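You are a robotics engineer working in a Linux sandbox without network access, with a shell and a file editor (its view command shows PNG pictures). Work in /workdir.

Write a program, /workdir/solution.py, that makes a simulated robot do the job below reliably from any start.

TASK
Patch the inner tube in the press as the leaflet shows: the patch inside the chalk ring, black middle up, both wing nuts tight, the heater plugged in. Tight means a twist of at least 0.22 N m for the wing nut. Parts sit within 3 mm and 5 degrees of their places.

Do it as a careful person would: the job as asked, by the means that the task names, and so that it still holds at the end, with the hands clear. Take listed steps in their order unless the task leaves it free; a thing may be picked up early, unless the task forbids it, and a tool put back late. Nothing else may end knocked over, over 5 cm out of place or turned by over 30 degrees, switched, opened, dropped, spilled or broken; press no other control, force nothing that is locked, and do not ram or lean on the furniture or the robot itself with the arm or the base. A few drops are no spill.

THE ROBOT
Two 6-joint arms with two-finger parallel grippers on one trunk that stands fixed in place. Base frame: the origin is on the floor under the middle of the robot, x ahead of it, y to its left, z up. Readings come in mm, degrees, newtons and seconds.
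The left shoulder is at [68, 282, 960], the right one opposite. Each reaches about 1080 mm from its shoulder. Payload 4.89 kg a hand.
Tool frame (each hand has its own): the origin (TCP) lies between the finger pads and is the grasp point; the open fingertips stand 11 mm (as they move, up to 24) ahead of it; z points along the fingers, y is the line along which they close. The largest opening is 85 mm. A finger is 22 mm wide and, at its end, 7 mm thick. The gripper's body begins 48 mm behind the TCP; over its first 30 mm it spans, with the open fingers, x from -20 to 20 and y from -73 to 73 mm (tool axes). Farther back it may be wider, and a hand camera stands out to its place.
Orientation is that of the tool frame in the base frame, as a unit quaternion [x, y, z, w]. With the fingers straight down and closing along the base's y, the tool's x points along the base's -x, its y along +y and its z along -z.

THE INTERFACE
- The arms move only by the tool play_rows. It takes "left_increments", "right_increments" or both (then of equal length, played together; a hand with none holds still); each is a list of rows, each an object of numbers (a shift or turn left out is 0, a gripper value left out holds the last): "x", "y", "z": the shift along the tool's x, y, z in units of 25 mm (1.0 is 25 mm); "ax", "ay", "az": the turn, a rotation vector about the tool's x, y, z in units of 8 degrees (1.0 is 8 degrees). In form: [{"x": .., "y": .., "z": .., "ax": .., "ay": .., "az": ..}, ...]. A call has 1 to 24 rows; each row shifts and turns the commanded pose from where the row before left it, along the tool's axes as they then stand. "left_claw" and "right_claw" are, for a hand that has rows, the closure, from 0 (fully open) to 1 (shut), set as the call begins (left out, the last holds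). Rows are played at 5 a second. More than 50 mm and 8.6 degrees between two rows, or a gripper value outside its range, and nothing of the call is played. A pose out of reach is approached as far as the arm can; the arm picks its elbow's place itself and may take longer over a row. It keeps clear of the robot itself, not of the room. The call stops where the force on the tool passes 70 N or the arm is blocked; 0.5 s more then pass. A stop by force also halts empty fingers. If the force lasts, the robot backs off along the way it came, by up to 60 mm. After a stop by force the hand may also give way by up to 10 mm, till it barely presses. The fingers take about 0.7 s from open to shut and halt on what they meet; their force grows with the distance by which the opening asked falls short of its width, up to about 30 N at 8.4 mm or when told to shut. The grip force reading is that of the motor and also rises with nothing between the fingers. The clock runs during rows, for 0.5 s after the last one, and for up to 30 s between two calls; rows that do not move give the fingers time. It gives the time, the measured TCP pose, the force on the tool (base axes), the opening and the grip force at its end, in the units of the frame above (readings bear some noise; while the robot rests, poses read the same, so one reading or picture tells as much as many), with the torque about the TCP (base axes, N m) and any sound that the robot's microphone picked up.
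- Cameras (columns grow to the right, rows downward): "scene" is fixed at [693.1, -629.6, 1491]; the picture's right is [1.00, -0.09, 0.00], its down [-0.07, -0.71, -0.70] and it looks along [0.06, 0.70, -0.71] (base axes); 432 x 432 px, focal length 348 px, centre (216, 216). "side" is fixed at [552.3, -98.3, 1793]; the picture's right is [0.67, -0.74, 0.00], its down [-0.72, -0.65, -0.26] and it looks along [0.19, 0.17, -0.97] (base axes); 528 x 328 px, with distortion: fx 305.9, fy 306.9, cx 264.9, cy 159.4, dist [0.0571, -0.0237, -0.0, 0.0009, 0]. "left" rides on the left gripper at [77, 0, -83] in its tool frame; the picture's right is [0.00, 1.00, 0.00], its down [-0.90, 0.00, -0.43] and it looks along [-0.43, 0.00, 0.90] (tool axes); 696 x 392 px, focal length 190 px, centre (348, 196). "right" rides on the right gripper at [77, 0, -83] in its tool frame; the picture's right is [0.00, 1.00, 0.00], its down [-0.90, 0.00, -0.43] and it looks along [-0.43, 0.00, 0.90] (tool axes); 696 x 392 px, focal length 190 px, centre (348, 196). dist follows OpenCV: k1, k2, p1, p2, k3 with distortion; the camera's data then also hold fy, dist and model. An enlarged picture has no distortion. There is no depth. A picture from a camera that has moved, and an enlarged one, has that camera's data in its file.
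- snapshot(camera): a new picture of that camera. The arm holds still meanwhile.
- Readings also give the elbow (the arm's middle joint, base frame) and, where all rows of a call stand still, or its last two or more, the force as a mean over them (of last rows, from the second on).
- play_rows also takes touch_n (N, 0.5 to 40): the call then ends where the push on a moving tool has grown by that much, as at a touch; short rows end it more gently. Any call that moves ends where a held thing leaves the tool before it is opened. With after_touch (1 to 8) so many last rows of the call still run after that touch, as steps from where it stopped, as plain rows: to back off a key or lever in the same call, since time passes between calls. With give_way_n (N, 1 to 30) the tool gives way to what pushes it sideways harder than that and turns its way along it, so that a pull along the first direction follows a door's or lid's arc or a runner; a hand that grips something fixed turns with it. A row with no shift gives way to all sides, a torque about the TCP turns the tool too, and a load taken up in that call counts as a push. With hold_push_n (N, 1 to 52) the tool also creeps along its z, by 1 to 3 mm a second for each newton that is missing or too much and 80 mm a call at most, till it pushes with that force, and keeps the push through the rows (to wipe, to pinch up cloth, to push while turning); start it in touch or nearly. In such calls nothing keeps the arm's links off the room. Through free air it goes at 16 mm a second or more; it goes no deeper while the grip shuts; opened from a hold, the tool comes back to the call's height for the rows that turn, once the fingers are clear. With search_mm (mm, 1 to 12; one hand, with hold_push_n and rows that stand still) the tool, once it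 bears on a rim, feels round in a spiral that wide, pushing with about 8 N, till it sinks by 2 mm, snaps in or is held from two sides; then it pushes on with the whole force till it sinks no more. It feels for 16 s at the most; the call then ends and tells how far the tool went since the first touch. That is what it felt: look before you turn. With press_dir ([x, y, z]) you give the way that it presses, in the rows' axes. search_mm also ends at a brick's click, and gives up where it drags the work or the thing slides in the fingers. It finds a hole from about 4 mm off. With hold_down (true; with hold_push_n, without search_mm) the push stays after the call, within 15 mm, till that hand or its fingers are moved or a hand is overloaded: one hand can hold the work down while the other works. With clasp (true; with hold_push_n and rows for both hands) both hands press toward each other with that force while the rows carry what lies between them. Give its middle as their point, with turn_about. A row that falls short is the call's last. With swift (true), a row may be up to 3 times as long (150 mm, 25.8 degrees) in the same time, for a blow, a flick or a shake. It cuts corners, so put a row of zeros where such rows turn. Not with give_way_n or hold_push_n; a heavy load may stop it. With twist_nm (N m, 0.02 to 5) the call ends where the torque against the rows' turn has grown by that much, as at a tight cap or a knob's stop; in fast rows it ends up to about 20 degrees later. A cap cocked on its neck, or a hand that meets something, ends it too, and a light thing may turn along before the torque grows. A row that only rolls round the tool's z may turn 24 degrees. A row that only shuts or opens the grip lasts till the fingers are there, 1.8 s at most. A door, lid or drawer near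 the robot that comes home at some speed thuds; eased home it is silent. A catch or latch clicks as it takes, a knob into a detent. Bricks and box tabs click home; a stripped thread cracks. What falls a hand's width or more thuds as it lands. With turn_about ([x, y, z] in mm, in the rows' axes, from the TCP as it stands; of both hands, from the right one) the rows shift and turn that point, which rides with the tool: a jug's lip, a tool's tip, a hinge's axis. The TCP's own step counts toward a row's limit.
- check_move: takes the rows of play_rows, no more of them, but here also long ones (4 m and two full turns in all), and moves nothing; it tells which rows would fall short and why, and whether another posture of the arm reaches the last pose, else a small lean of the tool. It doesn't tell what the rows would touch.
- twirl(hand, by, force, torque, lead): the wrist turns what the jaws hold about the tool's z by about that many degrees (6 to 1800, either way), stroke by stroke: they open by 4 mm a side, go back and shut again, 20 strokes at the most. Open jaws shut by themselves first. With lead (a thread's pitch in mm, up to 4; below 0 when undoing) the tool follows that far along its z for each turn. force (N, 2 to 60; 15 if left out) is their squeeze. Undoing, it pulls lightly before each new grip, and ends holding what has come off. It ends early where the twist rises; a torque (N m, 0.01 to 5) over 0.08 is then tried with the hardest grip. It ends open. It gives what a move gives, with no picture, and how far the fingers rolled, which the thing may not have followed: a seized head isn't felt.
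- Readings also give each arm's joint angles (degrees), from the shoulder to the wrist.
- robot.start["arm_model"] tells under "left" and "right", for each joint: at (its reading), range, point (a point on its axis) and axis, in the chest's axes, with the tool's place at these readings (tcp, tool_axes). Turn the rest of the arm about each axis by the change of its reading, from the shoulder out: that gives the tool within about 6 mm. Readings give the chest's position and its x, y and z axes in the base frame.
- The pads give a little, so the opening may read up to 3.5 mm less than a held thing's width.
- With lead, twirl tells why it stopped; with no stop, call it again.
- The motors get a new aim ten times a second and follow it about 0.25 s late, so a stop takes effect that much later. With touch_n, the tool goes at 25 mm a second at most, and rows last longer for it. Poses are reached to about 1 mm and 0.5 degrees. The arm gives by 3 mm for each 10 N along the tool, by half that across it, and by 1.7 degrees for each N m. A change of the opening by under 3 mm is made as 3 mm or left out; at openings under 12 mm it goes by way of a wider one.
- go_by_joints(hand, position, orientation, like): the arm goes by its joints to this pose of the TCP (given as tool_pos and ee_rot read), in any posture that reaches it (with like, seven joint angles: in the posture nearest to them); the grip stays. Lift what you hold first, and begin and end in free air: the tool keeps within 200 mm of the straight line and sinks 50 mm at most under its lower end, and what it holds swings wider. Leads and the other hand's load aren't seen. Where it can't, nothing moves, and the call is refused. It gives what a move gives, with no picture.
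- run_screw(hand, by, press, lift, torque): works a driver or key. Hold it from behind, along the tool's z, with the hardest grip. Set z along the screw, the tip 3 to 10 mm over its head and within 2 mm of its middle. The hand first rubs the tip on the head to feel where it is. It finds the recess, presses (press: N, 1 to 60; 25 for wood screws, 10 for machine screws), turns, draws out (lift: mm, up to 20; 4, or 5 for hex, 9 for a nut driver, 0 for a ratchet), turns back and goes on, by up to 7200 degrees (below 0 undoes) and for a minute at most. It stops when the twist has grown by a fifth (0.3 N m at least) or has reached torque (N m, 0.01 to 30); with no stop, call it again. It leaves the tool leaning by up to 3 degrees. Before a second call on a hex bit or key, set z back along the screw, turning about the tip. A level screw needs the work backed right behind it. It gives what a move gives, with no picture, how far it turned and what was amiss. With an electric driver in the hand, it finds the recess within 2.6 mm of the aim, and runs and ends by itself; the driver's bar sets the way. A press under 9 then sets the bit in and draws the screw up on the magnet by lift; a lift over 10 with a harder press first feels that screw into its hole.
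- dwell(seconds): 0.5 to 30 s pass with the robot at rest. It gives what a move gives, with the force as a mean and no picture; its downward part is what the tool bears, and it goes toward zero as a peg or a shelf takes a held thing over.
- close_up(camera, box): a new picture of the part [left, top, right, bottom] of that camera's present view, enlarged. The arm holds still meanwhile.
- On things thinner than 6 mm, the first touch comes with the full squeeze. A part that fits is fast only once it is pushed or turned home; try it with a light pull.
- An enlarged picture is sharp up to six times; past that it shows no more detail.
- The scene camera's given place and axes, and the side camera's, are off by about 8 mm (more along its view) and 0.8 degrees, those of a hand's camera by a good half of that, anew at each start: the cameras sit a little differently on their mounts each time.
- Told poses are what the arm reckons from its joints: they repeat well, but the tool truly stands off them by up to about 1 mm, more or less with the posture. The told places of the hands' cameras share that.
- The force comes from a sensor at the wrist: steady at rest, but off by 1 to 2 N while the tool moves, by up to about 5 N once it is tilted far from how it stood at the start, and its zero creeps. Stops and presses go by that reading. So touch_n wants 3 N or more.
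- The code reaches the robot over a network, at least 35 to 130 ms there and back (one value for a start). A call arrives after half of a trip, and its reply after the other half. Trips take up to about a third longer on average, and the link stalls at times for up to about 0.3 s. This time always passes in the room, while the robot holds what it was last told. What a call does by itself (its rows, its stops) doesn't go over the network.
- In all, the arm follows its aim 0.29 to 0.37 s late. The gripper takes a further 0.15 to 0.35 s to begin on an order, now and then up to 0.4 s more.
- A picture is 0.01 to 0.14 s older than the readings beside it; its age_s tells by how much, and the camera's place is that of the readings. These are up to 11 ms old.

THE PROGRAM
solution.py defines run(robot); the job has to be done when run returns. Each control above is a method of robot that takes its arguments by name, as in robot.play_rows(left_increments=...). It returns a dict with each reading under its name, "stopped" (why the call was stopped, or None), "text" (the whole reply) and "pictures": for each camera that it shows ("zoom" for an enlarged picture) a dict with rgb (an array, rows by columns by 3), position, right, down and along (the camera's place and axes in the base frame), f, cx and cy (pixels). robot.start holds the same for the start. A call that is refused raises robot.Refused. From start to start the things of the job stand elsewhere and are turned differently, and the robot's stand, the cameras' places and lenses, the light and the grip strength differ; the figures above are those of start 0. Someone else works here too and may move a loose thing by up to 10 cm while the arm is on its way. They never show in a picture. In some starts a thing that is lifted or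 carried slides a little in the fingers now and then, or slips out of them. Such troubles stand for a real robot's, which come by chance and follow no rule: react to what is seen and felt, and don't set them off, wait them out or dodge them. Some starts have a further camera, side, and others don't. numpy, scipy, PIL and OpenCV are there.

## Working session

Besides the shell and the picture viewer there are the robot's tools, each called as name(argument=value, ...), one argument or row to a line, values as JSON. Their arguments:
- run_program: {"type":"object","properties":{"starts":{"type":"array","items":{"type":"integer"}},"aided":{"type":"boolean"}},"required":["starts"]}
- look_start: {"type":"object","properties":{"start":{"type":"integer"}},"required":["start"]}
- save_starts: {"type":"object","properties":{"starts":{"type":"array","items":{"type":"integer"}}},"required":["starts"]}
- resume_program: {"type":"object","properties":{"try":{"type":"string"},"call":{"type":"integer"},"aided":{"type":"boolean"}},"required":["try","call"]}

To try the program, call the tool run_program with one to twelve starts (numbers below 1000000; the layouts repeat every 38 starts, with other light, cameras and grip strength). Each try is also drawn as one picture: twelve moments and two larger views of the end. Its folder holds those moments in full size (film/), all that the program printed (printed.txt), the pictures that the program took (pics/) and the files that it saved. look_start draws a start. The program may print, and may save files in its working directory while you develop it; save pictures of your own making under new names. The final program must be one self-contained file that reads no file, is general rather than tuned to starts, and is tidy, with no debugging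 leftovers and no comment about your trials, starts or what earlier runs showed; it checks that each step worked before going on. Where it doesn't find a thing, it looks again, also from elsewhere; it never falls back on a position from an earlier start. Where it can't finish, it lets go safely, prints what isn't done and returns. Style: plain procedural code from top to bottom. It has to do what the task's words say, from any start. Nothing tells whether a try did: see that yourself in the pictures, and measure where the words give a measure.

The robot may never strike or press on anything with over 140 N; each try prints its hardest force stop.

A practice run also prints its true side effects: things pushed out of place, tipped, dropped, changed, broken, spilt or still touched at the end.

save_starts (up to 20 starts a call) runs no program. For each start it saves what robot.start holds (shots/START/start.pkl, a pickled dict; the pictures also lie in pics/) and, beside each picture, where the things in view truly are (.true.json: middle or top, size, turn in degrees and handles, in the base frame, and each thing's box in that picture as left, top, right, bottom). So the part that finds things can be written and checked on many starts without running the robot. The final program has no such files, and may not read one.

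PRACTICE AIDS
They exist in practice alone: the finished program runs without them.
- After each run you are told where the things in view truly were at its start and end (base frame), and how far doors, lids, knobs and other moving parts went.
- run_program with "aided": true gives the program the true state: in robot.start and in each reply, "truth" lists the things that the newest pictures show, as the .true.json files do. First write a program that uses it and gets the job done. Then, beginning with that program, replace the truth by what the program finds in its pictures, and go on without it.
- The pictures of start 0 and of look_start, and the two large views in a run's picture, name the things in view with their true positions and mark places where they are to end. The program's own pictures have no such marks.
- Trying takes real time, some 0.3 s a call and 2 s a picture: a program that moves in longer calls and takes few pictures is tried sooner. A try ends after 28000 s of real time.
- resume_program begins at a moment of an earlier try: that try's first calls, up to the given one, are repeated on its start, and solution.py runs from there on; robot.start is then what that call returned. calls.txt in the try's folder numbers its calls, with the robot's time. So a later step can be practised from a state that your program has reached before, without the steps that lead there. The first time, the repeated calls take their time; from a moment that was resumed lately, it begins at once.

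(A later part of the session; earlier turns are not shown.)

run_program(
  starts=[100,101,102,103,104,105,106,107,108,109,110,111],
)

```text
start 100: the program ran to its end; ended at 731 s after 429 calls; force stops 0; side effects: none; picture: runs/058_start100/film.png
truly, at the start (base frame, mm): rubber patch middle [602.0, 184.0, 761.0], turned -115.0 degrees; round mould plate middle [691.0, -131.0, 744.0], turned 161.0 degrees; heater block middle [678.0, 373.0, 762.0], turned 164.0 degrees; clamp bar middle [633.0, -233.0, 745.0], turned -60.0 degrees; wing nut middle [571.0, 89.0, 750.0], turned -113.0 degrees; wing nut middle [539.0, -18.0, 750.0], turned -111.0 degrees; heater plug middle [862.0, -116.0, 749.0], turned 97.0 degrees; blue plug middle [726.0, 538.0, 746.0], turned -90.0 degrees; patch rest middle [602.0, 184.0, 750.0], turned -115.0 degrees; blue lead middle [629.0, 561.0, 743.0]; blue plug middle [726.0, 584.0, 746.0], turned -90.0 degrees; orange plug middle [726.0, 636.0, 746.0], turned -90.0 degrees; orange lead middle [629.0, 659.0, 743.0]; orange plug middle [726.0, 682.0, 746.0], turned -90.0 degrees
truly, at the end (base frame, mm): rubber patch middle [740.0, 35.0, 781.0], turned -149.0 degrees; round mould plate middle [741.0, 35.0, 787.0], turned 149.0 degrees; heater block middle [740.0, 34.0, 813.0], turned 90.0 degrees; clamp bar middle [740.0, 35.0, 822.0], turned -90.0 degrees; wing nut middle [686.0, 35.0, 837.0], turned 143.0 degrees; wing nut middle [794.0, 35.0, 837.0], turned 123.0 degrees; heater plug middle [740.0, 34.0, 848.0], turned 0.0 degrees; blue lead middle [629.0, 561.0, 743.0]; orange lead middle [629.0, 659.0, 743.0]; blue plug middle [726.0, 538.0, 746.0], turned -90.0 degrees; blue plug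 middle [726.0, 584.0, 746.0], turned -90.0 degrees; patch rest middle [602.0, 184.0, 750.0], turned -115.0 degrees

start 101: the program ran to its end; ended at 730 s after 422 calls; force stops 0; side effects: none; picture: runs/058_start101/film.png
truly, at the start (base frame, mm): rubber patch middle [565.0, 199.0, 761.0], turned -87.0 degrees; round mould plate middle [693.0, 258.0, 744.0], turned 62.0 degrees; heater block middle [667.0, 432.0, 762.0], turned -91.0 degrees; clamp bar middle [606.0, -113.0, 745.0], turned -7.0 degrees; wing nut middle [625.0, 41.0, 750.0], turned -90.0 degrees; wing nut middle [612.0, -273.0, 750.0], turned -16.0 degrees; heater plug middle [862.0, -117.0, 749.0], turned 93.0 degrees; patch rest middle [565.0, 199.0, 750.0], turned -87.0 degrees; blue plug middle [726.0, 538.0, 746.0], turned -90.0 degrees; blue lead middle [629.0, 561.0, 743.0]; blue plug middle [726.0, 584.0, 746.0], turned -90.0 degrees
truly, at the end (base frame, mm): rubber patch middle [740.0, 34.0, 781.0], turned -133.0 degrees; round mould plate middle [740.0, 34.0, 787.0], turned 67.0 degrees; heater block middle [740.0, 35.0, 813.0], turned -90.0 degrees; clamp bar middle [740.0, 35.0, 822.0], turned -90.0 degrees; wing nut middle [686.0, 35.0, 837.0], turned 168.0 degrees; wing nut middle [794.0, 35.0, 837.0], turned -24.0 degrees; heater plug middle [740.0, 35.0, 848.0], turned 0.0 degrees; blue lead middle [629.0, 561.0, 743.0]; orange lead middle [629.0, 659.0, 743.0]; blue plug middle [726.0, 538.0, 746.0], turned -90.0 degrees; patch rest middle [565.0, 199.0, 750.0], turned -87.0 degrees; blue plug middle [726.0, 584.0, 746.0], turned -90.0 degrees

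start 102: the program ran to its end; ended at 903 s after 516 calls; force stops 0; side effects: none; picture: runs/058_start102/film.png
truly, at the start (base frame, mm): rubber patch middle [700.0, 17.0, 761.0], turned -61.0 degrees; round mould plate middle [664.0, -264.0, 744.0], turned -61.0 degrees; heater block middle [775.0, 228.0, 762.0], turned 47.0 degrees; clamp bar middle [727.0, -337.0, 745.0], turned -91.0 degrees; wing nut middle [667.0, -398.0, 750.0], turned 121.0 degrees; wing nut middle [641.0, -63.0, 750.0], turned -136.0 degrees; heater plug middle [915.0, -247.0, 749.0], turned 83.0 degrees; patch rest middle [700.0, 17.0, 750.0], turned -61.0 degrees
truly, at the end (base frame, mm): rubber patch middle [791.0, -165.0, 781.0], turned -87.0 degrees; round mould plate middle [791.0, -165.0, 787.0], turned -68.0 degrees; heater block middle [790.0, -166.0, 813.0], turned 90.0 degrees; clamp bar middle [790.0, -166.0, 822.0], turned -90.0 degrees; wing nut middle [844.0, -165.0, 837.0], turned 165.0 degrees; wing nut middle [736.0, -165.0, 837.0], turned 164.0 degrees; heater plug middle [790.0, -166.0, 848.0], turned 0.0 degrees; orange lead middle [679.0, 459.0, 743.0]; blue lead middle [679.0, 361.0, 743.0]; orange plug middle [776.0, 436.0, 746.0], turned -90.0 degrees; orange plug middle [776.0, 482.0, 746.0], turned -90.0 degrees

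start 103: the program ran to its end; ended at 744 s after 416 calls; force stops 0; side effects: none; picture: runs/058_start103/film.png
truly, at the start (base frame, mm): rubber patch middle [655.0, 101.0, 761.0], turned -65.0 degrees; round mould plate middle [613.0, -55.0, 744.0], turned -23.0 degrees; heater block middle [624.0, 322.0, 762.0], turned 37.0 degrees; clamp bar middle [685.0, -374.0, 745.0], turned -89.0 degrees; wing nut middle [612.0, -201.0, 750.0], turned -34.0 degrees; wing nut middle [669.0, -274.0, 750.0], turned 71.0 degrees; heater plug middle [885.0, -194.0, 749.0], turned 91.0 degrees; patch rest middle [655.0, 101.0, 750.0], turned -65.0 degrees; blue lead middle [629.0, 461.0, 743.0]; blue plug middle [726.0, 438.0, 746.0], turned -90.0 degrees; blue plug middle [726.0, 484.0, 746.0], turned -90.0 degrees
truly, at the end (base frame, mm): rubber patch middle [741.0, -66.0, 781.0], turned -97.0 degrees; round mould plate middle [742.0, -66.0, 787.0], turned -49.0 degrees; heater block middle [740.0, -65.0, 813.0], turned 90.0 degrees; clamp bar middle [740.0, -65.0, 822.0], turned -90.0 degrees; wing nut middle [794.0, -65.0, 837.0], turned -25.0 degrees; wing nut middle [686.0, -65.0, 837.0], turned -14.0 degrees; heater plug middle [740.0, -65.0, 848.0], turned 0.0 degrees; blue lead middle [629.0, 461.0, 743.0]; orange lead middle [629.0, 559.0, 743.0]; blue plug middle [726.0, 438.0, 746.0], turned -90.0 degrees; blue plug middle [726.0, 484.0, 746.0], turned -90.0 degrees; orange plug middle [726.0, 536.0, 746.0], turned -90.0 degrees; orange plug middle [726.0, 582.0, 746.0], turned -90.0 degrees

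start 104: the program ran to its end; ended at 698 s after 413 calls; force stops 0; side effects: none; picture: runs/058_start104/film.png
truly, at the start (base frame, mm): rubber patch middle [538.0, 110.0, 761.0], turned -87.0 degrees; round mould plate middle [587.0, -30.0, 744.0], turned -20.0 degrees; heater block middle [567.0, 292.0, 762.0], turned -45.0 degrees; clamp bar middle [703.0, -272.0, 745.0], turned 19.0 degrees; wing nut middle [618.0, -151.0, 750.0], turned 5.0 degrees; wing nut middle [639.0, -101.0, 750.0], turned -95.0 degrees; heater plug middle [833.0, -61.0, 749.0], turned 84.0 degrees; patch rest middle [538.0, 110.0, 750.0], turned -87.0 degrees; blue plug middle [676.0, 538.0, 746.0], turned -90.0 degrees; blue lead middle [579.0, 561.0, 743.0]
truly, at the end (base frame, mm): rubber patch middle [690.0, 35.0, 781.0], turned -117.0 degrees; round mould plate middle [691.0, 35.0, 787.0], turned -42.0 degrees; heater block middle [690.0, 35.0, 813.0], turned -90.0 degrees; clamp bar middle [690.0, 36.0, 822.0], turned 90.0 degrees; wing nut middle [744.0, 35.0, 837.0], turned -21.0 degrees; wing nut middle [636.0, 35.0, 837.0], turned 170.0 degrees; heater plug middle [690.0, 35.0, 848.0], turned 0.0 degrees; blue lead middle [579.0, 561.0, 743.0]; blue plug middle [676.0, 538.0, 746.0], turned -90.0 degrees; orange lead middle [579.0, 659.0, 743.0]; blue plug middle [676.0, 584.0, 746.0], turned -90.0 degrees; orange plug middle [676.0, 636.0, 746.0], turned -90.0 degrees

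start 105: the program ran to its end; ended at 775 s after 439 calls; force stops 0; side effects: none; picture: runs/058_start105/film.png
truly, at the start (base frame, mm): rubber patch middle [726.0, 66.0, 761.0], turned -95.0 degrees; round mould plate middle [791.0, 162.0, 744.0], turned -158.0 degrees; heater block middle [806.0, 289.0, 762.0], turned -10.0 degrees; clamp bar middle [896.0, -359.0, 745.0], turned -176.0 degrees; wing nut middle [689.0, -408.0, 750.0], turned -135.0 degrees; wing nut middle [722.0, -52.0, 750.0], turned 125.0 degrees; heater plug middle [980.0, -188.0, 749.0], turned 82.0 degrees; patch rest middle [726.0, 66.0, 750.0], turned -95.0 degrees
truly, at the end (base frame, mm): rubber patch middle [841.0, -65.0, 781.0], turned -115.0 degrees; round mould plate middle [841.0, -66.0, 787.0], turned -152.0 degrees; heater block middle [840.0, -66.0, 813.0], turned -90.0 degrees; clamp bar middle [840.0, -66.0, 822.0], turned -90.0 degrees; wing nut middle [786.0, -65.0, 837.0], turned 160.0 degrees; wing nut middle [894.0, -65.0, 837.0], turned 158.0 degrees; heater plug middle [840.0, -66.0, 849.0], turned -1.0 degrees; blue lead middle [729.0, 461.0, 743.0]; orange lead middle [729.0, 559.0, 743.0]

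start 106: the program ran to its end; ended at 736 s after 436 calls; force stops 0; side effects: none; picture: runs/058_start106/film.png
truly, at the start (base frame, mm): rubber patch middle [741.0, 56.0, 761.0], turned -62.0 degrees; round mould plate middle [701.0, 93.0, 744.0], turned 140.0 degrees; heater block middle [733.0, 194.0, 762.0], turned 92.0 degrees; clamp bar middle [802.0, -321.0, 745.0], turned 114.0 degrees; wing nut middle [713.0, -161.0, 750.0], turned 164.0 degrees; wing nut middle [669.0, 111.0, 750.0], turned -95.0 degrees; heater plug middle [997.0, -200.0, 749.0], turned 83.0 degrees; patch rest middle [741.0, 56.0, 750.0], turned -62.0 degrees
truly, at the end (base frame, mm): rubber patch middle [841.0, -65.0, 781.0], turned -91.0 degrees; round mould plate middle [841.0, -65.0, 787.0], turned 160.0 degrees; heater block middle [841.0, -65.0, 813.0], turned 90.0 degrees; clamp bar middle [841.0, -66.0, 822.0], turned 90.0 degrees; wing nut middle [786.0, -65.0, 837.0], turned 156.0 degrees; wing nut middle [894.0, -65.0, 837.0], turned 159.0 degrees; heater plug middle [840.0, -65.0, 848.0], turned 0.0 degrees; blue lead middle [729.0, 461.0, 743.0]; orange lead middle [729.0, 559.0, 743.0]

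start 107: the program ran to its end; ended at 771 s after 462 calls; force stops 0; side effects: none; picture: runs/058_start107/film.png
truly, at the start (base frame, mm): rubber patch middle [584.0, 62.0, 761.0], turned -105.0 degrees; round mould plate middle [600.0, -39.0, 744.0], turned 87.0 degrees; heater block middle [651.0, 274.0, 762.0], turned 161.0 degrees; clamp bar middle [618.0, -201.0, 745.0], turned -67.0 degrees; wing nut middle [651.0, -107.0, 750.0], turned 112.0 degrees; wing nut middle [647.0, -309.0, 750.0], turned -99.0 degrees; heater plug middle [903.0, -144.0, 749.0], turned 89.0 degrees; blue lead middle [629.0, 511.0, 743.0]; blue plug middle [726.0, 488.0, 746.0], turned -90.0 degrees; patch rest middle [584.0, 62.0, 750.0], turned -105.0 degrees; blue plug middle [726.0, 534.0, 746.0], turned -90.0 degrees; orange lead middle [629.0, 609.0, 743.0]; orange plug middle [726.0, 586.0, 746.0], turned -90.0 degrees
truly, at the end (base frame, mm): rubber patch middle [740.0, -15.0, 781.0], turned -137.0 degrees; round mould plate middle [741.0, -15.0, 787.0], turned 64.0 degrees; heater block middle [741.0, -15.0, 813.0], turned 90.0 degrees; clamp bar middle [740.0, -15.0, 822.0], turned -90.0 degrees; wing nut middle [686.0, -15.0, 837.0], turned -5.0 degrees; wing nut middle [794.0, -15.0, 837.0], turned 160.0 degrees; heater plug middle [741.0, -15.0, 848.0], turned 0.0 degrees; blue lead middle [629.0, 511.0, 743.0]; orange lead middle [629.0, 609.0, 743.0]; blue plug middle [726.0, 488.0, 746.0], turned -90.0 degrees; blue plug middle [726.0, 534.0, 746.0], turned -90.0 degrees; orange plug middle [726.0, 586.0, 746.0], turned -90.0 degrees

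start 108: the program ran to its end; ended at 721 s after 425 calls; force stops 0; side effects: none; picture: runs/058_start108/film.png
truly, at the start (base frame, mm): rubber patch middle [643.0, 69.0, 761.0], turned -97.0 degrees; round mould plate middle [643.0, -26.0, 744.0], turned 29.0 degrees; heater block middle [728.0, 244.0, 762.0], turned -104.0 degrees; clamp bar middle [680.0, -386.0, 745.0], turned -88.0 degrees; wing nut middle [665.0, -117.0, 750.0], turned 49.0 degrees; wing nut middle [698.0, -225.0, 750.0], turned -85.0 degrees; heater plug middle [909.0, -139.0, 749.0], turned 88.0 degrees; patch rest middle [643.0, 69.0, 750.0], turned -97.0 degrees
truly, at the end (base frame, mm): rubber patch middle [790.0, -65.0, 781.0], turned -128.0 degrees; round mould plate middle [790.0, -65.0, 787.0], turned 8.0 degrees; heater block middle [791.0, -66.0, 813.0], turned -90.0 degrees; clamp bar middle [789.0, -66.0, 822.0], turned -90.0 degrees; wing nut middle [844.0, -65.0, 837.0], turned -23.0 degrees; wing nut middle [736.0, -65.0, 837.0], turned -9.0 degrees; heater plug middle [791.0, -66.0, 848.0], turned 0.0 degrees; blue lead middle [679.0, 461.0, 743.0]; orange lead middle [679.0, 559.0, 743.0]; blue plug middle [776.0, 438.0, 746.0], turned -90.0 degrees; blue plug middle [776.0, 484.0, 746.0], turned -90.0 degrees

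start 109: the program ran to its end; ended at 743 s after 439 calls; force stops 0; side effects: none; picture: runs/058_start109/film.png
truly, at the start (base frame, mm): rubber patch middle [680.0, 95.0, 761.0], turned -110.0 degrees; round mould plate middle [666.0, 286.0, 744.0], turned -178.0 degrees; heater block middle [840.0, 343.0, 762.0], turned -1.0 degrees; clamp bar middle [740.0, -321.0, 745.0], turned 160.0 degrees; wing nut middle [685.0, -89.0, 750.0], turned -141.0 degrees; wing nut middle [728.0, -192.0, 750.0], turned 84.0 degrees; heater plug middle [940.0, -154.0, 749.0], turned 87.0 degrees
truly, at the end (base frame, mm): rubber patch middle [841.0, -15.0, 781.0], turned -137.0 degrees; round mould plate middle [841.0, -15.0, 787.0], turned -174.0 degrees; heater block middle [840.0, -15.0, 813.0], turned -90.0 degrees; clamp bar middle [839.0, -15.0, 822.0], turned 90.0 degrees; wing nut middle [894.0, -15.0, 837.0], turned 165.0 degrees; wing nut middle [786.0, -15.0, 837.0], turned -26.0 degrees; heater plug middle [840.0, -15.0, 848.0], turned 0.0 degrees; blue lead middle [729.0, 511.0, 743.0]; orange lead middle [729.0, 609.0, 743.0]

start 110: the program ran to its end; ended at 801 s after 455 calls; force stops 0; side effects: none; picture: runs/058_start110/film.png
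truly, at the start (base frame, mm): rubber patch middle [659.0, 66.0, 761.0], turned -71.0 degrees; round mould plate middle [706.0, 180.0, 744.0], turned 145.0 degrees; heater block middle [650.0, 275.0, 762.0], turned -86.0 degrees; clamp bar middle [573.0, -353.0, 745.0], turned -5.0 degrees; wing nut middle [599.0, -215.0, 750.0], turned -92.0 degrees; wing nut middle [670.0, -213.0, 750.0], turned 157.0 degrees; heater plug middle [869.0, -143.0, 749.0], turned 95.0 degrees; patch rest middle [659.0, 66.0, 750.0], turned -71.0 degrees
truly, at the end (base frame, mm): rubber patch middle [740.0, -64.0, 781.0], turned -97.0 degrees; round mould plate middle [741.0, -65.0, 787.0], turned 134.0 degrees; heater block middle [741.0, -66.0, 813.0], turned -90.0 degrees; clamp bar middle [740.0, -65.0, 822.0], turned 90.0 degrees; wing nut middle [794.0, -65.0, 837.0], turned 158.0 degrees; wing nut middle [686.0, -65.0, 837.0], turned 164.0 degrees; heater plug middle [740.0, -66.0, 848.0], turned 0.0 degrees; blue lead middle [629.0, 461.0, 743.0]; orange lead middle [629.0, 559.0, 743.0]; blue plug middle [726.0, 438.0, 746.0], turned -90.0 degrees; blue plug middle [726.0, 484.0, 746.0], turned -90.0 degrees; orange plug middle [726.0, 536.0, 746.0], turned -90.0 degrees; orange plug middle [726.0, 582.0, 746.0], turned -90.0 degrees

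start 111: the program ran to its end; ended at 750 s after 435 calls; force stops 0; side effects: none; picture: runs/058_start111/film.png
truly, at the start (base frame, mm): rubber patch middle [607.0, 60.0, 761.0], turned -58.0 degrees; round mould plate middle [706.0, 140.0, 744.0], turned -99.0 degrees; heater block middle [608.0, 237.0, 762.0], turned -93.0 degrees; clamp bar middle [753.0, -346.0, 745.0], turned 2.0 degrees; wing nut middle [571.0, -25.0, 750.0], turned 80.0 degrees; wing nut middle [670.0, -357.0, 750.0], turned -155.0 degrees; heater plug middle [866.0, -230.0, 749.0], turned 87.0 degrees; blue lead middle [629.0, 411.0, 743.0]; blue plug middle [726.0, 388.0, 746.0], turned -90.0 degrees; blue plug middle [726.0, 434.0, 746.0], turned -90.0 degrees; patch rest middle [607.0, 60.0, 750.0], turned -58.0 degrees; orange plug middle [726.0, 486.0, 746.0], turned -90.0 degrees; orange lead middle [629.0, 509.0, 743.0]
truly, at the end (base frame, mm): rubber patch middle [740.0, -115.0, 781.0], turned -86.0 degrees; round mould plate middle [742.0, -115.0, 787.0], turned -109.0 degrees; heater block middle [740.0, -115.0, 813.0], turned -90.0 degrees; clamp bar middle [740.0, -115.0, 822.0], turned 90.0 degrees; wing nut middle [794.0, -115.0, 837.0], turned -21.0 degrees; wing nut middle [686.0, -115.0, 837.0], turned 167.0 degrees; heater plug middle [740.0, -115.0, 848.0], turned 0.0 degrees; blue lead middle [629.0, 411.0, 743.0]; orange lead middle [629.0, 509.0, 743.0]; blue plug middle [726.0, 434.0, 746.0], turned -90.0 degrees; orange plug middle [726.0, 486.0, 746.0], turned -90.0 degrees; blue plug middle [726.0, 388.0, 746.0], turned -90.0 degrees; orange plug middle [726.0, 532.0, 746.0], turned -90.0 degrees; purple plug middle [726.0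, 584.0, 746.0], turned -90.0 degrees
```

```bash
cd /workdir && cat p3_parts.py p4_fetch.py
```

```text
# ---------------------------------------------------------------- the loose parts

def arc(x, radius, low, high, bevel=0.0, start=0.0, stop=360.0):
    """Outline rows (x, y, normal x, normal y, low, high, bevel) of a round wall; a radius below 0 is a hole."""
    count = max(3, int(abs(radius) * np.radians(stop - start) / 1.5))
    gap = (stop - start) / count / 2
    spokes = ring_points(1.0, count, start + gap, stop + gap)[:, :2]
    return np.c_[[x, 0] + abs(radius) * spokes, np.sign(radius) * spokes, np.tile([low, high, bevel], (count, 1))]


def wall(a, b, low, high, bevel=0.0):
    """Outline rows of a straight wall that faces to the right of the way from a to b."""
    along = np.subtract(b, a)
    count = max(2, int(np.linalg.norm(along) / 1.5))
    points = a + along * ((np.arange(count) + 0.5) / count)[:, None]
    return np.c_[points, np.tile([*unit(vec(along[1], -along[0])), low, high, bevel], (count, 1))]


def both_ends(*pieces):
    half = np.concatenate(pieces)
    return np.r_[half, half * [-1, -1, -1, -1, 1, 1, 1]]


def both_sides(*pieces):
    half = np.concatenate(pieces)
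    return np.r_[half, half * [1, -1, 1, -1, 1, 1, 1]]


WING = [(0, 7.5), (9, 11), (10.5, 15.5), (7.5, 19.3), (3.5, 18.3), (-6, 8.5), (-10, 8.5)]
OUTLINES = {
    "patch": np.r_[arc(0, 19.75, 0, 3), arc(0, -14.25, 3.4, 3.4)],
    "plate": arc(0, 27, 8, 8),
    "block": both_ends(wall((27, 27), (-27, 27), 4, 26, 2), wall((30, 10), (30, 24), 4, 26, 2),
                       wall((30, -24), (30, -10), 4, 26, 2), arc(54, 11.5, 8, 18, 0, -130, 130),
                       arc(54, -4.7, 8, 18), wall((43, 8), (36, 8), 8, 18), wall((36, -8), (43, -8), 8, 18)),
    "bar": both_ends(wall((66, 19), (-66, 19), 0, 10), wall((68, -18), (68, 18), 0, 10),
                     arc(54, -5.2, 0, 10), arc(0, -13, 0, 10, 0, -90, 90)),
    "fallen bar": both_ends(wall((66, 5), (-66, 5), 0, 38), wall((68, -4), (68, 4), 0, 38)),
    "nut": both_ends(arc(0, 8.5, 0, 10, 0, 20, 160), arc(0, -4.25, 0, 10, 0, -90, 90),
                     wall((18, 1.5), (12, 1.5), 9, 19), wall((12, -1.5), (18, -1.5), 9, 19),
                     wall((19.5, -1.2), (19.5, 1.2), 12, 20, 3.5)),
    "fallen nut": both_sides(wall((0, 0), (0, 7), 2, 15), wall((-10, 8), (-10, 0), 2, 15),
                             *[wall(a, b, 7, 10) for a, b in zip(WING, WING[1:])]),
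    "plug": both_ends(wall((11.5, 9), (-11.5, 9), 0, 18, 2.5), wall((14, -6.5), (14, 6.5), 0, 18, 2.5)),
}
SYMMETRY = {"patch": 1, "plate": 1, "fallen nut": 360}
FACE = {"patch": 3.0, "plate": 8.0, "block": 20.0, "bar": 10.0, "fallen bar": 19.0,
        "nut": 10.0, "fallen nut": 9.0, "plug": 14.0}


def ramp(values, low, high):
    return np.clip((values - low) / (high - low), 0, 1)


def paint(kind, image):
    """How much each pixel of a white-balanced picture has the colour of this kind of part."""
    red, green, blue = np.moveaxis(image, -1, 0) / (cv2.dilate(image.max(-1), np.ones((3, 3))) + 0.1)
    light = np.log(np.maximum(image.min(-1), 0.05))
    yellow = ramp(green - blue, 0.04, 0.6) * ramp(red - green, 0.5, 0.35) * ramp(green - red, 0.1, 0.0)
    return {"patch": ramp(red - green, 0.2, 0.6) * ramp(green - blue, 0.0, 0.1),
            "plate": np.maximum(light, -0.9) * 1.5,
            "block": ramp(red - green, 0.05, 0.6) * ramp(green - blue, 0.2, 0.1),
            "bar": ramp(blue - red, 0.06, 0.6),
            "nut": np.maximum(yellow, ramp(light, 0.2, 0.6)),
            "plug": np.maximum(yellow, ramp(light, 0.4, 0.7) * ramp(green - blue, 0.02, 0.1)),
            "press": ramp(green - np.maximum(red, blue), 0.03, 0.12)}[kind.split()[-1]].astype(np.float32)


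def share_of_outline(matched, in_sight):
    """How well an outline matches; where it is out of sight, it counts only a little against it."""
    return matched / (0.3 + 0.7 * in_sight)


def candidates(kind, view, middle, half, grain, most=4):
    """Places on the level plane through middle that match the part's outline, best first: (score, place, yaw)."""
    outline = OUTLINES[kind]
    radius = int(np.abs(outline[:, :2]).max() * 1.1 / grain) + 2
    image, points = top_view(view, middle + UP * FACE[kind], half, grain)
    smooth = cv2.GaussianBlur(np.maximum(paint(kind, image), -0.3), (0, 0), 1.0)
    hidden = cv2.dilate(sample(view["hidden"], project(view, points)), np.ones((3, 3)))
    pictured = cv2.erode((image.max(2) > 0).astype(np.uint8), np.ones((7, 7)))
    slopes = np.array(np.gradient(smooth)) * (1 - hidden) * pictured
    slopes /= np.hypot(*slopes) + 0.06
    best, best_yaw = np.zeros(smooth.shape, np.float32), np.zeros(smooth.shape)
    for yaw in range(0, SYMMETRY.get(kind, 180), 3 if radius * grain > 50 else 10):
        spin = turn(UP * yaw)[:2, :2]
        cells = tuple(np.round(outline[:, :2] @ spin.T / grain).astype(int).T + radius)
        means = []
        for layer, weights in zip((*slopes, hidden), (*(-spin @ outline[:, 2:4].T), 1.0)):
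            kernel = np.zeros((2 * radius + 1,) * 2, np.float32)
            np.add.at(kernel, cells, weights / len(outline))
            means.append(cv2.filter2D(layer, -1, kernel, borderType=cv2.BORDER_CONSTANT))
        score = share_of_outline(means[0] + means[1], 1 - means[2])
        best_yaw[score > best] = yaw
        best = np.maximum(best, score)
    found = []
    for _ in range(most):
        peak = np.unravel_index(best.argmax(), best.shape)
        found.append((float(best[peak]), points[peak] - UP * FACE[kind], float(best_yaw[peak])))
        best[np.linalg.norm(points - points[peak], axis=-1) < max(12, 0.6 * radius * grain)] = 0
    return found


def silhouette(outline, eye):
    """Where the walls of an outline end as seen from eye, and the outward directions there."""
    normal, (low, high, bevel) = outline[:, 2:4], outline[:, 4:].T
    out, rise = ((eye[:2] - outline[:, :2]) * normal).sum(1), eye[2] - (low + high) / 2
    outward = np.c_[normal * rise[:, None], -out] / np.hypot(out, rise)[:, None]
    corner = np.c_[outline[:, :2] - normal * bevel[:, None], np.where(out < 0, high - bevel, low + bevel)]
    return corner + outward * (bevel[:, None] - 0.25), outward


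def fit(kind, view, place, axes, freedom):
    """Pull a part's outline onto the picture's edges; freedom is how far it may shift and turn along its own axes.

    Returns the share of the outline that lies on an edge, and the pose.
    """
    def posed(x):
        return place + axes @ (x * freedom)[:3], axes @ turn((x * freedom)[3:])

    def pixels(x, points):
        origin, frame = posed(x)
        return project(view, origin + points @ frame.T)

    image, x = cv2.GaussianBlur(paint(kind, view["rgb"]), (0, 0), 0.8), np.zeros(6)
    for span in [9.0] * (kind == "fallen bar") + [5.0, 2.5, 1.2]:
        origin, frame = posed(x)
        points, outward = silhouette(OUTLINES[kind], (view["place"] - origin) @ frame)
        in_sight = sample(view["hidden"], pixels(x, points[None]))[0] < 0.5
        steps = np.arange(-span - 0.6, span + 0.61, 0.15)
        path = pixels(x, points[:, None] + outward[:, None] * steps[:, None])
        profile = sample(image, path, cv2.BORDER_REPLICATE)
        drop, steps = profile[:, :-8] - profile[:, 8:], steps[4:-4]
        peak = (drop * (1 - 0.5 * (steps / span) ** 2)).argmax(1)
        strength = drop[np.arange(len(peak)), peak]
        weight = np.maximum(drop - 0.6 * strength[:, None], 0) * (np.abs(steps - steps[peak, None]) < 1.0)
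        seen = in_sight & (strength > 0.12) & ((path > 0) & (path < image.shape[::-1])).all((1, 2))
        if seen.sum() < 8:
            return 0.0, place, axes
        offset = weight[seen] @ steps / weight[seen].sum(1)
        points, outward = points[seen], outward[seen]
        target = pixels(x, points + outward * offset[:, None])
        across = pixels(x, points + outward) - pixels(x, points)
        across /= (across ** 2).sum(1, keepdims=True)

        def misses(x):
            return ((pixels(x, points) - target) * across).sum(1)

        for _ in range(6):
            miss = misses(x)
            slope = np.stack([(misses(x + 0.01 * e) - miss) / 0.01 for e in np.eye(6)])
            trust = 1 / (1 + (miss / (0.25 * span)) ** 2) ** 2 / (0.4 * span) ** 2
            x = x - np.linalg.solve(slope * trust @ slope.T + np.eye(6), slope * trust @ miss + x)
    return share_of_outline((np.abs(misses(x)) < 0.6).sum() / len(seen), in_sight.mean()), *posed(x)


# ---------------------------------------------------------------- finding and taking a part

# width between the fingers, opening asked to hold it, height of the fingertips over its underside
GRIPS = {"patch": (40.0, 37.0, -1.0), "plate": (54.0, 46.0, 1.5), "block": (54.0, 0.0, 6.0),
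         "bar": (38.0, 0.0, 2.0), "fallen bar": (10.0, 0.0, 22.0), "nut": (17.0, 0.0, 3.0),
         "fallen nut": (38.0, 0.0, 1.5), "plug": (18.0, 0.0, 1.5)}
SEATS = {"patch": 0.0, "plate": 3.0, "block": 11.0, "bar": 37.0}
BAR_TOP = 47.0
SOCKET_TOP = 55.0
REST_HEIGHT = 20.0
TABLE = np.array([[-216.0, -398.0], [240.0, 470.0]])
HIDING_PLACES = ((15.0, 190.0), (15.0, -190.0), (100.0, 270.0), (100.0, -270.0))
# the turns of the hand from the part's own yaw with which it can be gripped
TURNS = {"patch": range(0, 360, 15), "plate": range(0, 360, 15), "block": (0, 180), "bar": (0, 180),
         "fallen bar": (0, 180),
         "nut": [end + t for end in (0, 180) for t in (0, -15, 15, -30, 30, -45, 45)],
         "fallen nut": (170, 180, 190), "plug": range(156, 205, 8)}
WING_PLAY = 33.0  # degrees that a nut can turn between the pads till its wings meet them
ON_TABLE = vec(10, 10, 0.01, 0.01, 0.01, 15)


def press_boxes():
    """What stands on the press by now, as boxes (middle x, half x, half y, top) from the ring's middle."""
    boxes = [(0, 36, 90, 3)] + [(end * STUD_SPAN, 5, 5, STUD_TOP) for end in (-1, 1)]
    if "block" in state["done"]:
        boxes += [(0, 30, 27, 37), (0, 68, 19, BAR_TOP), (0, 11, 11, SOCKET_TOP)]
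    return boxes + [(nut["end"] * STUD_SPAN, 20, 20, 76) for nut in state["nuts"]]


def table_in(hand, view):
    """The picture with the press and the tube marked as hiding the table."""
    press = [box_corners((middle - half_x, middle + half_x), (-half_y, half_y), (-20, top))
             for middle, half_x, half_y, top in press_boxes()]
    wall_points = TUBE_RADIUS * ring_points(1.0, 16)
    hoops = [vec(*np.where(spoke[:2] > 0, TUBE_CORE[1], TUBE_CORE[0]), TUBE_RADIUS - RING_HEIGHT)
             + spoke * (TUBE_BEND + wall_points[:, :1]) + UP * wall_points[:, 1:2] for spoke in ring_points(1.0, 60, 3, 363)]
    tube = [np.r_[hoops[k - 1], hoops[k]] for k in range(len(hoops))]
    return hiding(view, [on_press(hand) + corners @ press_frame(hand).T for corners in press + tube])


def sightings(kind, hand, view, middle, half, grain, most):
    """The part in any of the ways it may lie within the table's bounds, as (score, shape, place, yaw)."""
    ways = [(shape, 0.0) for shape in OUTLINES if shape.endswith(kind)] + [(kind, REST_HEIGHT)] * (kind == "patch")
    found = []
    for shape, level in ways:
        low, high = (np.clip(middle[:2] + s * half, *(state["ring"][:2] + TABLE)) for s in (-1, 1))
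        found += [(score, shape, place, yaw) for score, place, yaw in candidates(
            shape, view, vec(*(low + high) / 2, table_height(hand) + level), np.maximum((high - low) / 2, 20), grain, most)]
    return found


def likely_places(kind, wanted):
    """Where the survey pictures show something like the part; likely ones in reach of the wanted hand come first."""
    def rank(sighting):
        return -sighting[0] - 0.15 * (spare_reach(wanted, sighting[2] + UP * 70, FINGERS_DOWN) > 12)

    found, places = [], []
    for hand, view in zip(HANDS, state["survey"]):
        found += sightings(kind, hand, table_in(hand, view), state["ring"], 500, 2.5 if kind in ("block", "bar") else 1.5, 4)
    for score, shape, place, _ in sorted(found, key=rank):
        if all(np.linalg.norm((place - old)[:2]) > 25 for old in places + state["emptied"].get(kind, [])):
            places.append(place)
            note("likely", shape, score, place)
    return places[:3]


def finger_reach(opening):
    """How far the fingertips stand ahead of the TCP."""
    return float(np.interp(opening, (0, 18, 40, 55, 85), (23.8, 24.1, 22.3, 20.0, 10.8)))


def grasp_pose(kind, place, yaw, pitch):
    """The tool's pose to take a part that lies at place, tipped by pitch about the line along which it closes."""
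    span, _, height = GRIPS[kind]
    axes = attitude(yaw, pitch * heading(yaw)[:2])
    along = -7.0 if kind == "fallen nut" else pitch / 9.0
    tips = place + UP * (height + 11.0 * abs(np.sin(np.radians(pitch)))) + heading(yaw) * along
    return tips - axes[:, 2] * finger_reach(span), axes


def pitch_needed(hand, kind):
    """How far this hand has to be tipped in order to bring the part over its goal on the press."""
    over_studs = on_press(hand, state["goal"][0], 0.0, STUD_TOP + 8)
    return next((p for p in range(30) if spare_reach(hand, *grasp_pose(kind, over_studs, 0.0, p)) > 3), 30)


def hand_for(kind, place, wanted):
    """The hand that reaches the part and then the press with the least tipping; wanted wins a tie."""
    def cost(hand):
        short = 12.0 - spare_reach(hand, vec(*place[:2], place[2] + 70), FINGERS_DOWN)
        return 5 * max(short, 0.0) + pitch_needed(hand, kind) + 0.5 * (hand != wanted)

    return wanted if kind == "plug" else min(HANDS, key=cost)


def pin_yaw(view, place, yaw):
    """Of the plug's two ends, the one without the yellow cord."""
    yellow = paint("plug", view["rgb"]) * ramp(view["rgb"][..., 1] - view["rgb"][..., 2], 0.1, 0.3)
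    amounts = [sample(yellow, project(view, place + UP * 6 + np.array(
        [ring_points(r, 12, end - 25, end + 25) for r in range(28, 48, 2)]))).mean() for end in (yaw, yaw + 180)]
    return yaw + 180 * (amounts[0] > amounts[1])


def inspect(hand, kind, near):
    """Look closely around a place, from both sides if it is by the tube.

    Returns how sure the best find is, the shape that the part shows, its place, its yaw and the picture.
    """
    park(other(hand))
    (off, outward), found = off_tube(hand, near), []
    for facing in (0.0, 0.9 * bearing(outward)) if abs(off) < 30 else (0.0,):
        travel(hand, *drawn_in(hand, vec(*near[:2], table_height(hand) + 170), attitude(facing)), opening=85.0, rest=2)
        view = table_in(hand, look(hand, near + ring_points(135.0, 8)))
        for score, shape, place, yaw in sightings(kind, hand, view, near, 160, 1.5 if kind in SEATS else 1.0, 3):
            for across in (0, 90) if kind == "plug" else (0,):
                quality, fitted, axes = fit(shape, view, place, turn(UP * (yaw + across)), ON_TABLE)
                found.append(((score + quality) / 2, shape, fitted, bearing(axes[:, 0]), view))
    note("inspect", hand, [f[:4] for f in sorted(found, key=lambda f: -f[0])[:2]])
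    sure, shape, place, yaw, view = max(found, key=lambda f: f[0] - np.linalg.norm((f[2] - near)[:2]) / 2000)
    return sure, shape, place, pin_yaw(view, place, yaw) if kind == "plug" else yaw, view


def find(kind, wanted, near):
    """Where the part lies: (hand, shape, place, yaw, picture). Looks near first, then all over the table."""
    least = 0.39 if kind == "plate" else 0.47
    for offset in (None,) + SURVEY_OFFSETS:
        if offset is not None:
            survey(offset)
        under_tube = [on_press(wanted, x, y, -RING_HEIGHT) for x, y in HIDING_PLACES if offset == SURVEY_OFFSETS[0]]
        for guess in near + likely_places(kind, wanted) + under_tube:
            for _ in range(2):
                hand = hand_for(kind, guess, wanted)
                sure, shape, place, yaw, view = inspect(hand, kind, guess)
                state["emptied"].setdefault(kind, []).append(place if sure > least else guess)
                if sure < least:
                    break
                if hand == hand_for(kind, place, wanted) and np.linalg.norm((place - guess)[:2]) < 120:
                    return hand, shape, place, yaw, view
                guess = place
        near = []
    raise Trouble(f"the {kind} was not found")


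def clearance(hand, at, axes, opening):
    """The room between the hand and the press, and between the gripper's body and the tube."""
    fingers = [box_corners((-11, 0, 11), (-y, y), (z,)) for y, z in
               ((opening / 2, 22), (opening / 2 + 8, 22), (opening / 2 + 12, 0), (opening / 2 + 20, -12), (45, -20), (55, -25), (62, -35))]
    body = np.r_[box_corners(range(-20, 21, 10), np.linspace(-73, 73, 19), (-48, -70)),
                 box_corners(range(-38, 106, 11), range(-33, 34, 11), (-78,))] @ axes.T + at
    points = (np.r_[np.concatenate(fingers) @ axes.T + at, body] - on_press(hand)) @ press_frame(hand)
    to_press = min(np.linalg.norm(np.maximum(np.abs(points - (middle, 0, -100)) - (half_x, half_y, top + 100), 0), axis=1).min()
                   for middle, half_x, half_y, top in press_boxes())
    over_tube = np.maximum(body[:, 2] - table_height(hand) - TUBE_RADIUS, 0)
    return min(to_press, np.hypot(off_tube(hand, body)[0], over_tube).min() - TUBE_RADIUS)


def tube_overlap(hand, place, points):
    """By how much points come too near the tube, or reach past it, as seen from a part at place."""
    off = off_tube(hand, points)[0] * np.sign(off_tube(hand, place)[0])
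    return max(TUBE_RADIUS + 10.0 - off.min(), 0.0)


def finger_corners(at, axes, opening):
    return at + box_corners((-11, 11), (-opening / 2 - 12, 0, opening / 2 + 12), (11,)) @ axes.T


def clutter(view):
    """How much each pixel differs from the bare table: coloured or bright things stand in the fingers' way."""
    high, low = view["rgb"].max(2), view["rgb"].min(2)
    odd = np.maximum(ramp((high - low) / (high + 0.15), 0.12, 0.22), ramp(low, 1.5, 1.8))
    return (odd * (1 - view["hidden"])).astype(np.float32)


def best_grasp(hand, kind, place, yaw, view):
    """The grasp that leaves the hand the most room: (turn from the part's yaw, pitch, opening, shift along the part)."""
    outline, frame = OUTLINES[kind], turn(UP * yaw)
    busy = clutter(hiding(view, [place + silhouette(outline, (view["place"] - place) @ frame)[0] @ frame.T]))
    pitches = {"plug": (-55, -45), "fallen nut": (0, -15, 15)}.get(kind, (pitch_needed(hand, kind), -15, 15, -28, 28))
    options = []
    for extra, along, room in product(TURNS[kind], (0, -58, 58) if kind.endswith("bar") else (0,), (14, 7)):
        between = outline[:, :2] @ turn(UP * extra)[:2, :2]
        span = max(2 * np.abs(between[np.abs(between[:, 0]) < 14, 1]).max(), GRIPS[kind][0])
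        point, opening = place + heading(yaw) * along, span + room
        beside = np.linspace(span / 2 + 2, opening / 2 + 10, 6)
        prints = point + box_corners(np.linspace(-13, 13, 9), np.r_[-beside, beside], (4,)) @ turn(UP * (yaw + extra)).T
        blocked = sample(busy, project(view, prints[None])).mean() * (place[2] < table_height(hand) + REST_HEIGHT / 2)
        missed = sum(np.linalg.norm(old - point) < 8 and abs(wrap(old_yaw - yaw - extra, 180)) < 7 for old, old_yaw in state["missed"])
        askew = abs(wrap(extra, 180)) * (kind not in ("patch", "plate"))
        for pitch in pitches:
            at, axes = grasp_pose(kind, point, yaw + extra, pitch)
            roll = abs(wrist_roll(hand, at, axes))
            cost = (30 * blocked + 5 / room + 4 * missed + (askew / 30) ** 2 + abs(pitch - pitches[0]) / 7 + abs(along) / 20
                    + max(12 - clearance(hand, at, axes, opening), 0) ** 2 / 5
                    + tube_overlap(hand, place, finger_corners(at, axes, opening)) / 4
                    + 2 * max(3 - min(spare_reach(hand, at + UP * rise, axes) for rise in (0, 50)), 0)
                    + roll / 300 + 50 * (roll > 170))
            options.append((cost, extra, pitch, opening, along))
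    note("grasp", kind, sorted(options)[:3])
    return min(options)[1:]


def holds(hand, kind):
    span, asked, _ = GRIPS[kind]
    return max(span - 4.5, asked + 1.2) < width(hand) < span + 2.5


def empty(hand, kind):
    return not holds(hand, kind) and width(hand) < GRIPS[kind][1] + 3


def reach_down(hand, kind, at, axes, aside):
    """Lower the open fingers to a grasp, by way of aside where the tube is in their way; False if they are held up."""
    beside_tube = np.linalg.norm(aside) > 0.5
    if beside_tube:
        move(hand, at + aside + UP * (OUTLINES[kind][:, 5].max() + 3 - GRIPS[kind][2]), axes, step=4.0, touch_n=4.0)
        shift(hand, (at - tool(hand)[0]) * [1, 1, 0], step=2.0, rest=1, touch_n=12.0)
        shift(hand, (at - tool(hand)[0]) * UP, step=2.0, rest=1, touch_n=12.0)
    elif move(hand, at, axes, step=4.0, touch_n=4.0) and tool(hand)[0][2] > at[2] + 0.7:
        shift(hand, UP * 2, rest=1)
        move(hand, at, axes, step=2.0, touch_n=5.0)
    note("reached", tool(hand)[0] - at, aside, reading(hand, "wrist_force"))
    return tool(hand)[0][2] < at[2] + 3


def take(hand, kind, place, yaw, extra, pitch, opening, along=0, on_table=True):
    """Look once more from close by, grip the part and slide it clear of the tube; its pose in the tool frame, or None."""
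    outline = OUTLINES[kind]
    at, axes = grasp_pose(kind, place, yaw + extra, pitch)
    hover = 80.0 if kind == "fallen bar" else max(table_height(hand) + 50.0 - place[2], 25.0)
    travel(hand, *drawn_in(hand, at + UP * hover, axes), opening=opening, rest=2)
    view = look(hand, place + ring_points(np.abs(outline[:, :2]).max() + 18, 8))
    quality, fitted, frame = fit(kind, table_in(hand, view) if on_table else view, place, turn(UP * yaw), ON_TABLE)
    note("hover", kind, quality, fitted, fitted - place, wrap(bearing(frame[:, 0]) - yaw))
    if quality < 0.22 or np.linalg.norm(fitted - place) > 6:
        return None
    if kind not in ("patch", "plate"):
        yaw = bearing(frame[:, 0])
    off_middle = heading(yaw) * along
    at, axes = grasp_pose(kind, fitted + off_middle, yaw + extra, pitch)
    off, outward = off_tube(hand, fitted)
    away = np.sign(off) * outward
    aside = away * tube_overlap(hand, fitted, finger_corners(at, axes, opening)) * on_table
    settle(hand, *drawn_in(hand, at + aside + UP * hover, axes))
    gripped = reach_down(hand, kind, at, axes, aside) and grip(hand, GRIPS[kind][1]) and holds(hand, kind)
    note("gripped", kind, width(hand), reading(hand, "gripper_force"), tool(hand)[0] - at, reading(hand, "wrist_force"))
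    if not gripped:
        state["missed"].append((fitted + off_middle, yaw + extra))
        grip(hand, opening)
        shift(hand, UP * hover + aside)
        return None
    at, axes = tool(hand)
    askew = np.clip(wrap(extra, 180), -WING_PLAY, WING_PLAY) if kind == "nut" else 180 * (kind not in SEATS)
    if on_table:
        points = np.r_[fitted + outline[:, :2] @ frame[:, :2].T, finger_corners(at - off_middle, axes, opening)]
        way = unit(away + off_middle / 60.0)
        slide = way * next((d for d in range(0, 100, 3) if tube_overlap(hand, fitted, points + way * d) < 3), 100)
        if slide.any() and shift(hand, slide + UP * 0.5, step=5.0, touch_n=25.0):
            note("stalled", slide, tool(hand)[0] - at, width(hand), reading(hand, "wrist_force"))
            grip(hand, opening + 7)
            shift(hand, UP * hover)
            return None
        state["taken from"] = fitted + slide, turn(UP * (yaw + extra - askew))
    return axes.T @ (fitted - at) * [1, 0, 1], axes.T @ turn(UP * (yaw + extra - askew))


def drag_out(hand, place):
    """Grip the plate under the tube from both sides, slide it along to where the tube yields, and out from under it."""
    outward = off_tube(hand, place)[1]
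    yaw = min(bearing(outward) + vec(-90, 90), key=lambda y: abs(wrist_roll(hand, place, attitude(y))))
    at, axes = grasp_pose("plate", place, yaw, 0.0)
    side = np.sign(place[1] - on_press(hand)[1])
    corner = on_press(hand, TUBE_CORE[0, 0], side * TUBE_CORE[1, 1], -RING_HEIGHT)
    outward = heading(side * min(abs(bearing(outward)), 150.0))
    along, out = corner + outward * TUBE_BEND, corner + outward * (TUBE_BEND + 40.0)
    travel(hand, *drawn_in(hand, at + UP * 60, axes), opening=80.0, rest=2)
    if reach_down(hand, "plate", at, axes, np.zeros(3)) and grip(hand, GRIPS["plate"][1]) and holds(hand, "plate"):
        for leg in (along - place, out - along):
            shift(hand, leg * [1, 1, 0], step=3.0, touch_n=25.0)
            note("dragged", tool(hand)[0] - at, width(hand), reading(hand, "wrist_force"))
    grip(hand, 85.0)
    shift(hand, UP * 60, step=6.0)
    return out


def tool_for(held, place, frame):
    """The tool's pose that puts the held part at place with the axes frame."""
    axes = frame @ held[1].T
    return place - axes @ held[0], axes


def carry(hand, place, axes):
    """Bring the held part low over the table to the press, then up and over; returns why it stopped early, or None."""
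    here, now = tool(hand)
    away = (here - state["ring"]) * [1, 1, 0]
    stops = [drawn_in(hand, here + UP * 55, now)]
    if np.linalg.norm(away) > 190:
        stops.append(drawn_in(hand, here + UP * 55 - away + unit(away) * 170, now))
    return follow(hand, stops, step=25.0) or travel(hand, place, axes, step=25.0)


def below(hand):
    return vec(*tool(hand)[0][:2], table_height(hand))


def held_pose(hand, kind, held):
    """The part's pose in the tool frame as the hand's camera shows it; it may have slid or tipped."""
    at, axes = tool(hand)
    place, frame = at + axes @ held[0], axes @ held[1]
    view = look(hand, place + np.c_[OUTLINES[kind][:, :2] * 1.4, OUTLINES[kind][:, 5]] @ frame.T)
    pads, best = at + axes[:, 2] * (finger_reach(width(hand)) - 3), (0.3, place, frame)
    for pitch in (0, -12, 12, -25, 25):
        tipped = turn(axes[:, 1] * pitch)
        found = fit(kind, view, pads + tipped @ (place - pads), tipped @ frame,
                    vec(6, 1, 1.5, 1, 10, 10 if kind == "nut" else 1.5))
        best = found if found[0] > best[0] + 0.05 else best
    note("held", kind, best[0], width(hand), frame.T @ (best[1] - place), Rot.from_matrix(frame.T @ best[2]).as_rotvec(degrees=True))
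    return axes.T @ (best[1] - at), axes.T @ best[2]


def free_spot(hand, wanted):
    """A bare place on the table before the press that both these hands reach, with room on this hand's side."""
    def cost(spot):
        room = spot + np.array([[(x, SIDE[hand] * y, 0) for x in range(-55, 56, 5)] for y in range(-50, 150, 5)])
        return (sum(sample(clutter(view), project(view, room)).mean() for view in state["survey"])
                + sum(max(30 - spare_reach(h, spot + UP * 70, FINGERS_DOWN), 0) for h in (hand, wanted))
                + np.linalg.norm(spot - state["ring"]) / 20000)

    return min((on_press(hand, -155, y, -RING_HEIGHT) for y in range(-300, 301, 20)), key=cost)


def set_down(hand, place, axes):
    """Bring the tool over a pose on the table, lower it till it touches, and let go."""
    if not travel(hand, *drawn_in(hand, place + UP * 45, axes), step=25.0):
        move(hand, place - UP * 8, axes, step=4.0, touch_n=4.0)
    grip(hand, width(hand) + 16)
    shift(hand, UP * 45)


def put_back(hand, held):
    set_down(hand, *tool_for(held, *state["taken from"]))
    return state["taken from"][0]


def stand_up(hand, held):
    """Swing a nut that was taken lying on its side most of the way upright, and let it settle on a free spot."""
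    spot, toward = free_spot(hand, hand), -90.0 * SIDE[hand]
    axes = attitude(toward + 180, 62.0 * heading(toward)[:2])
    set_down(hand, spot + UP * 13 - axes @ held[0], axes)
    return spot


def tip_over(hand):
    """Let go of the bar that stands on its edge, and push it over with a finger, away from the tube."""
    (off, outward), across = off_tube(hand, below(hand)), tool(hand)[1][:, 1]
    grip(hand, 50.0)
    shift(hand, across * np.copysign(45.0, off * across @ outward), step=5.0, touch_n=10.0)
    shift(hand, UP * 45)
    return below(hand)


def fetch(kind, wanted, goal, near, frame=np.eye(3)):
    """Find the part, take it and bring it to a goal given from the ring's middle: (hand, the part's pose in the tool frame).

    A part that could only be taken awkwardly, or by the wrong hand, is first moved to a free spot.
    The pose is None if the part slips out on the way.
    """
    state["goal"] = goal
    for _ in range(30):
        hand, shape, place, yaw, view = find(kind, wanted, near)
        if kind == "plate" and abs(off_tube(hand, place)[0]) < 16:
            near = [drag_out(hand, place)]
            continue
        extra, pitch, opening, along = best_grasp(hand, shape, place, yaw, view)
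        held = take(hand, shape, place, yaw, extra, pitch, opening, along)
        if held is None:
            near = [place]
        elif along:
            grip(hand, opening + 7)
            shift(hand, UP * 50)
            near = [state["taken from"][0]]
        elif shape == "fallen nut":
            near = [stand_up(hand, held)]
        elif shape == "fallen bar":
            near = [tip_over(hand)]
        elif hand != wanted and kind == "nut" or kind != "plug" and not pitch_needed(hand, kind) <= pitch <= 15:
            near = [free_spot(hand, other(hand))]
            set_down(hand, *tool_for(held, near[0], state["taken from"][1]))
        else:
            stopped = carry(hand, *tool_for(held, on_press(hand, *goal), press_frame(hand) @ frame))
            if empty(hand, kind):
                return hand, None
            if holds(hand, kind) and not stopped:
                return hand, held
            near = [put_back(hand, held)]
    raise Trouble(f"the {kind} could not be picked up")
```

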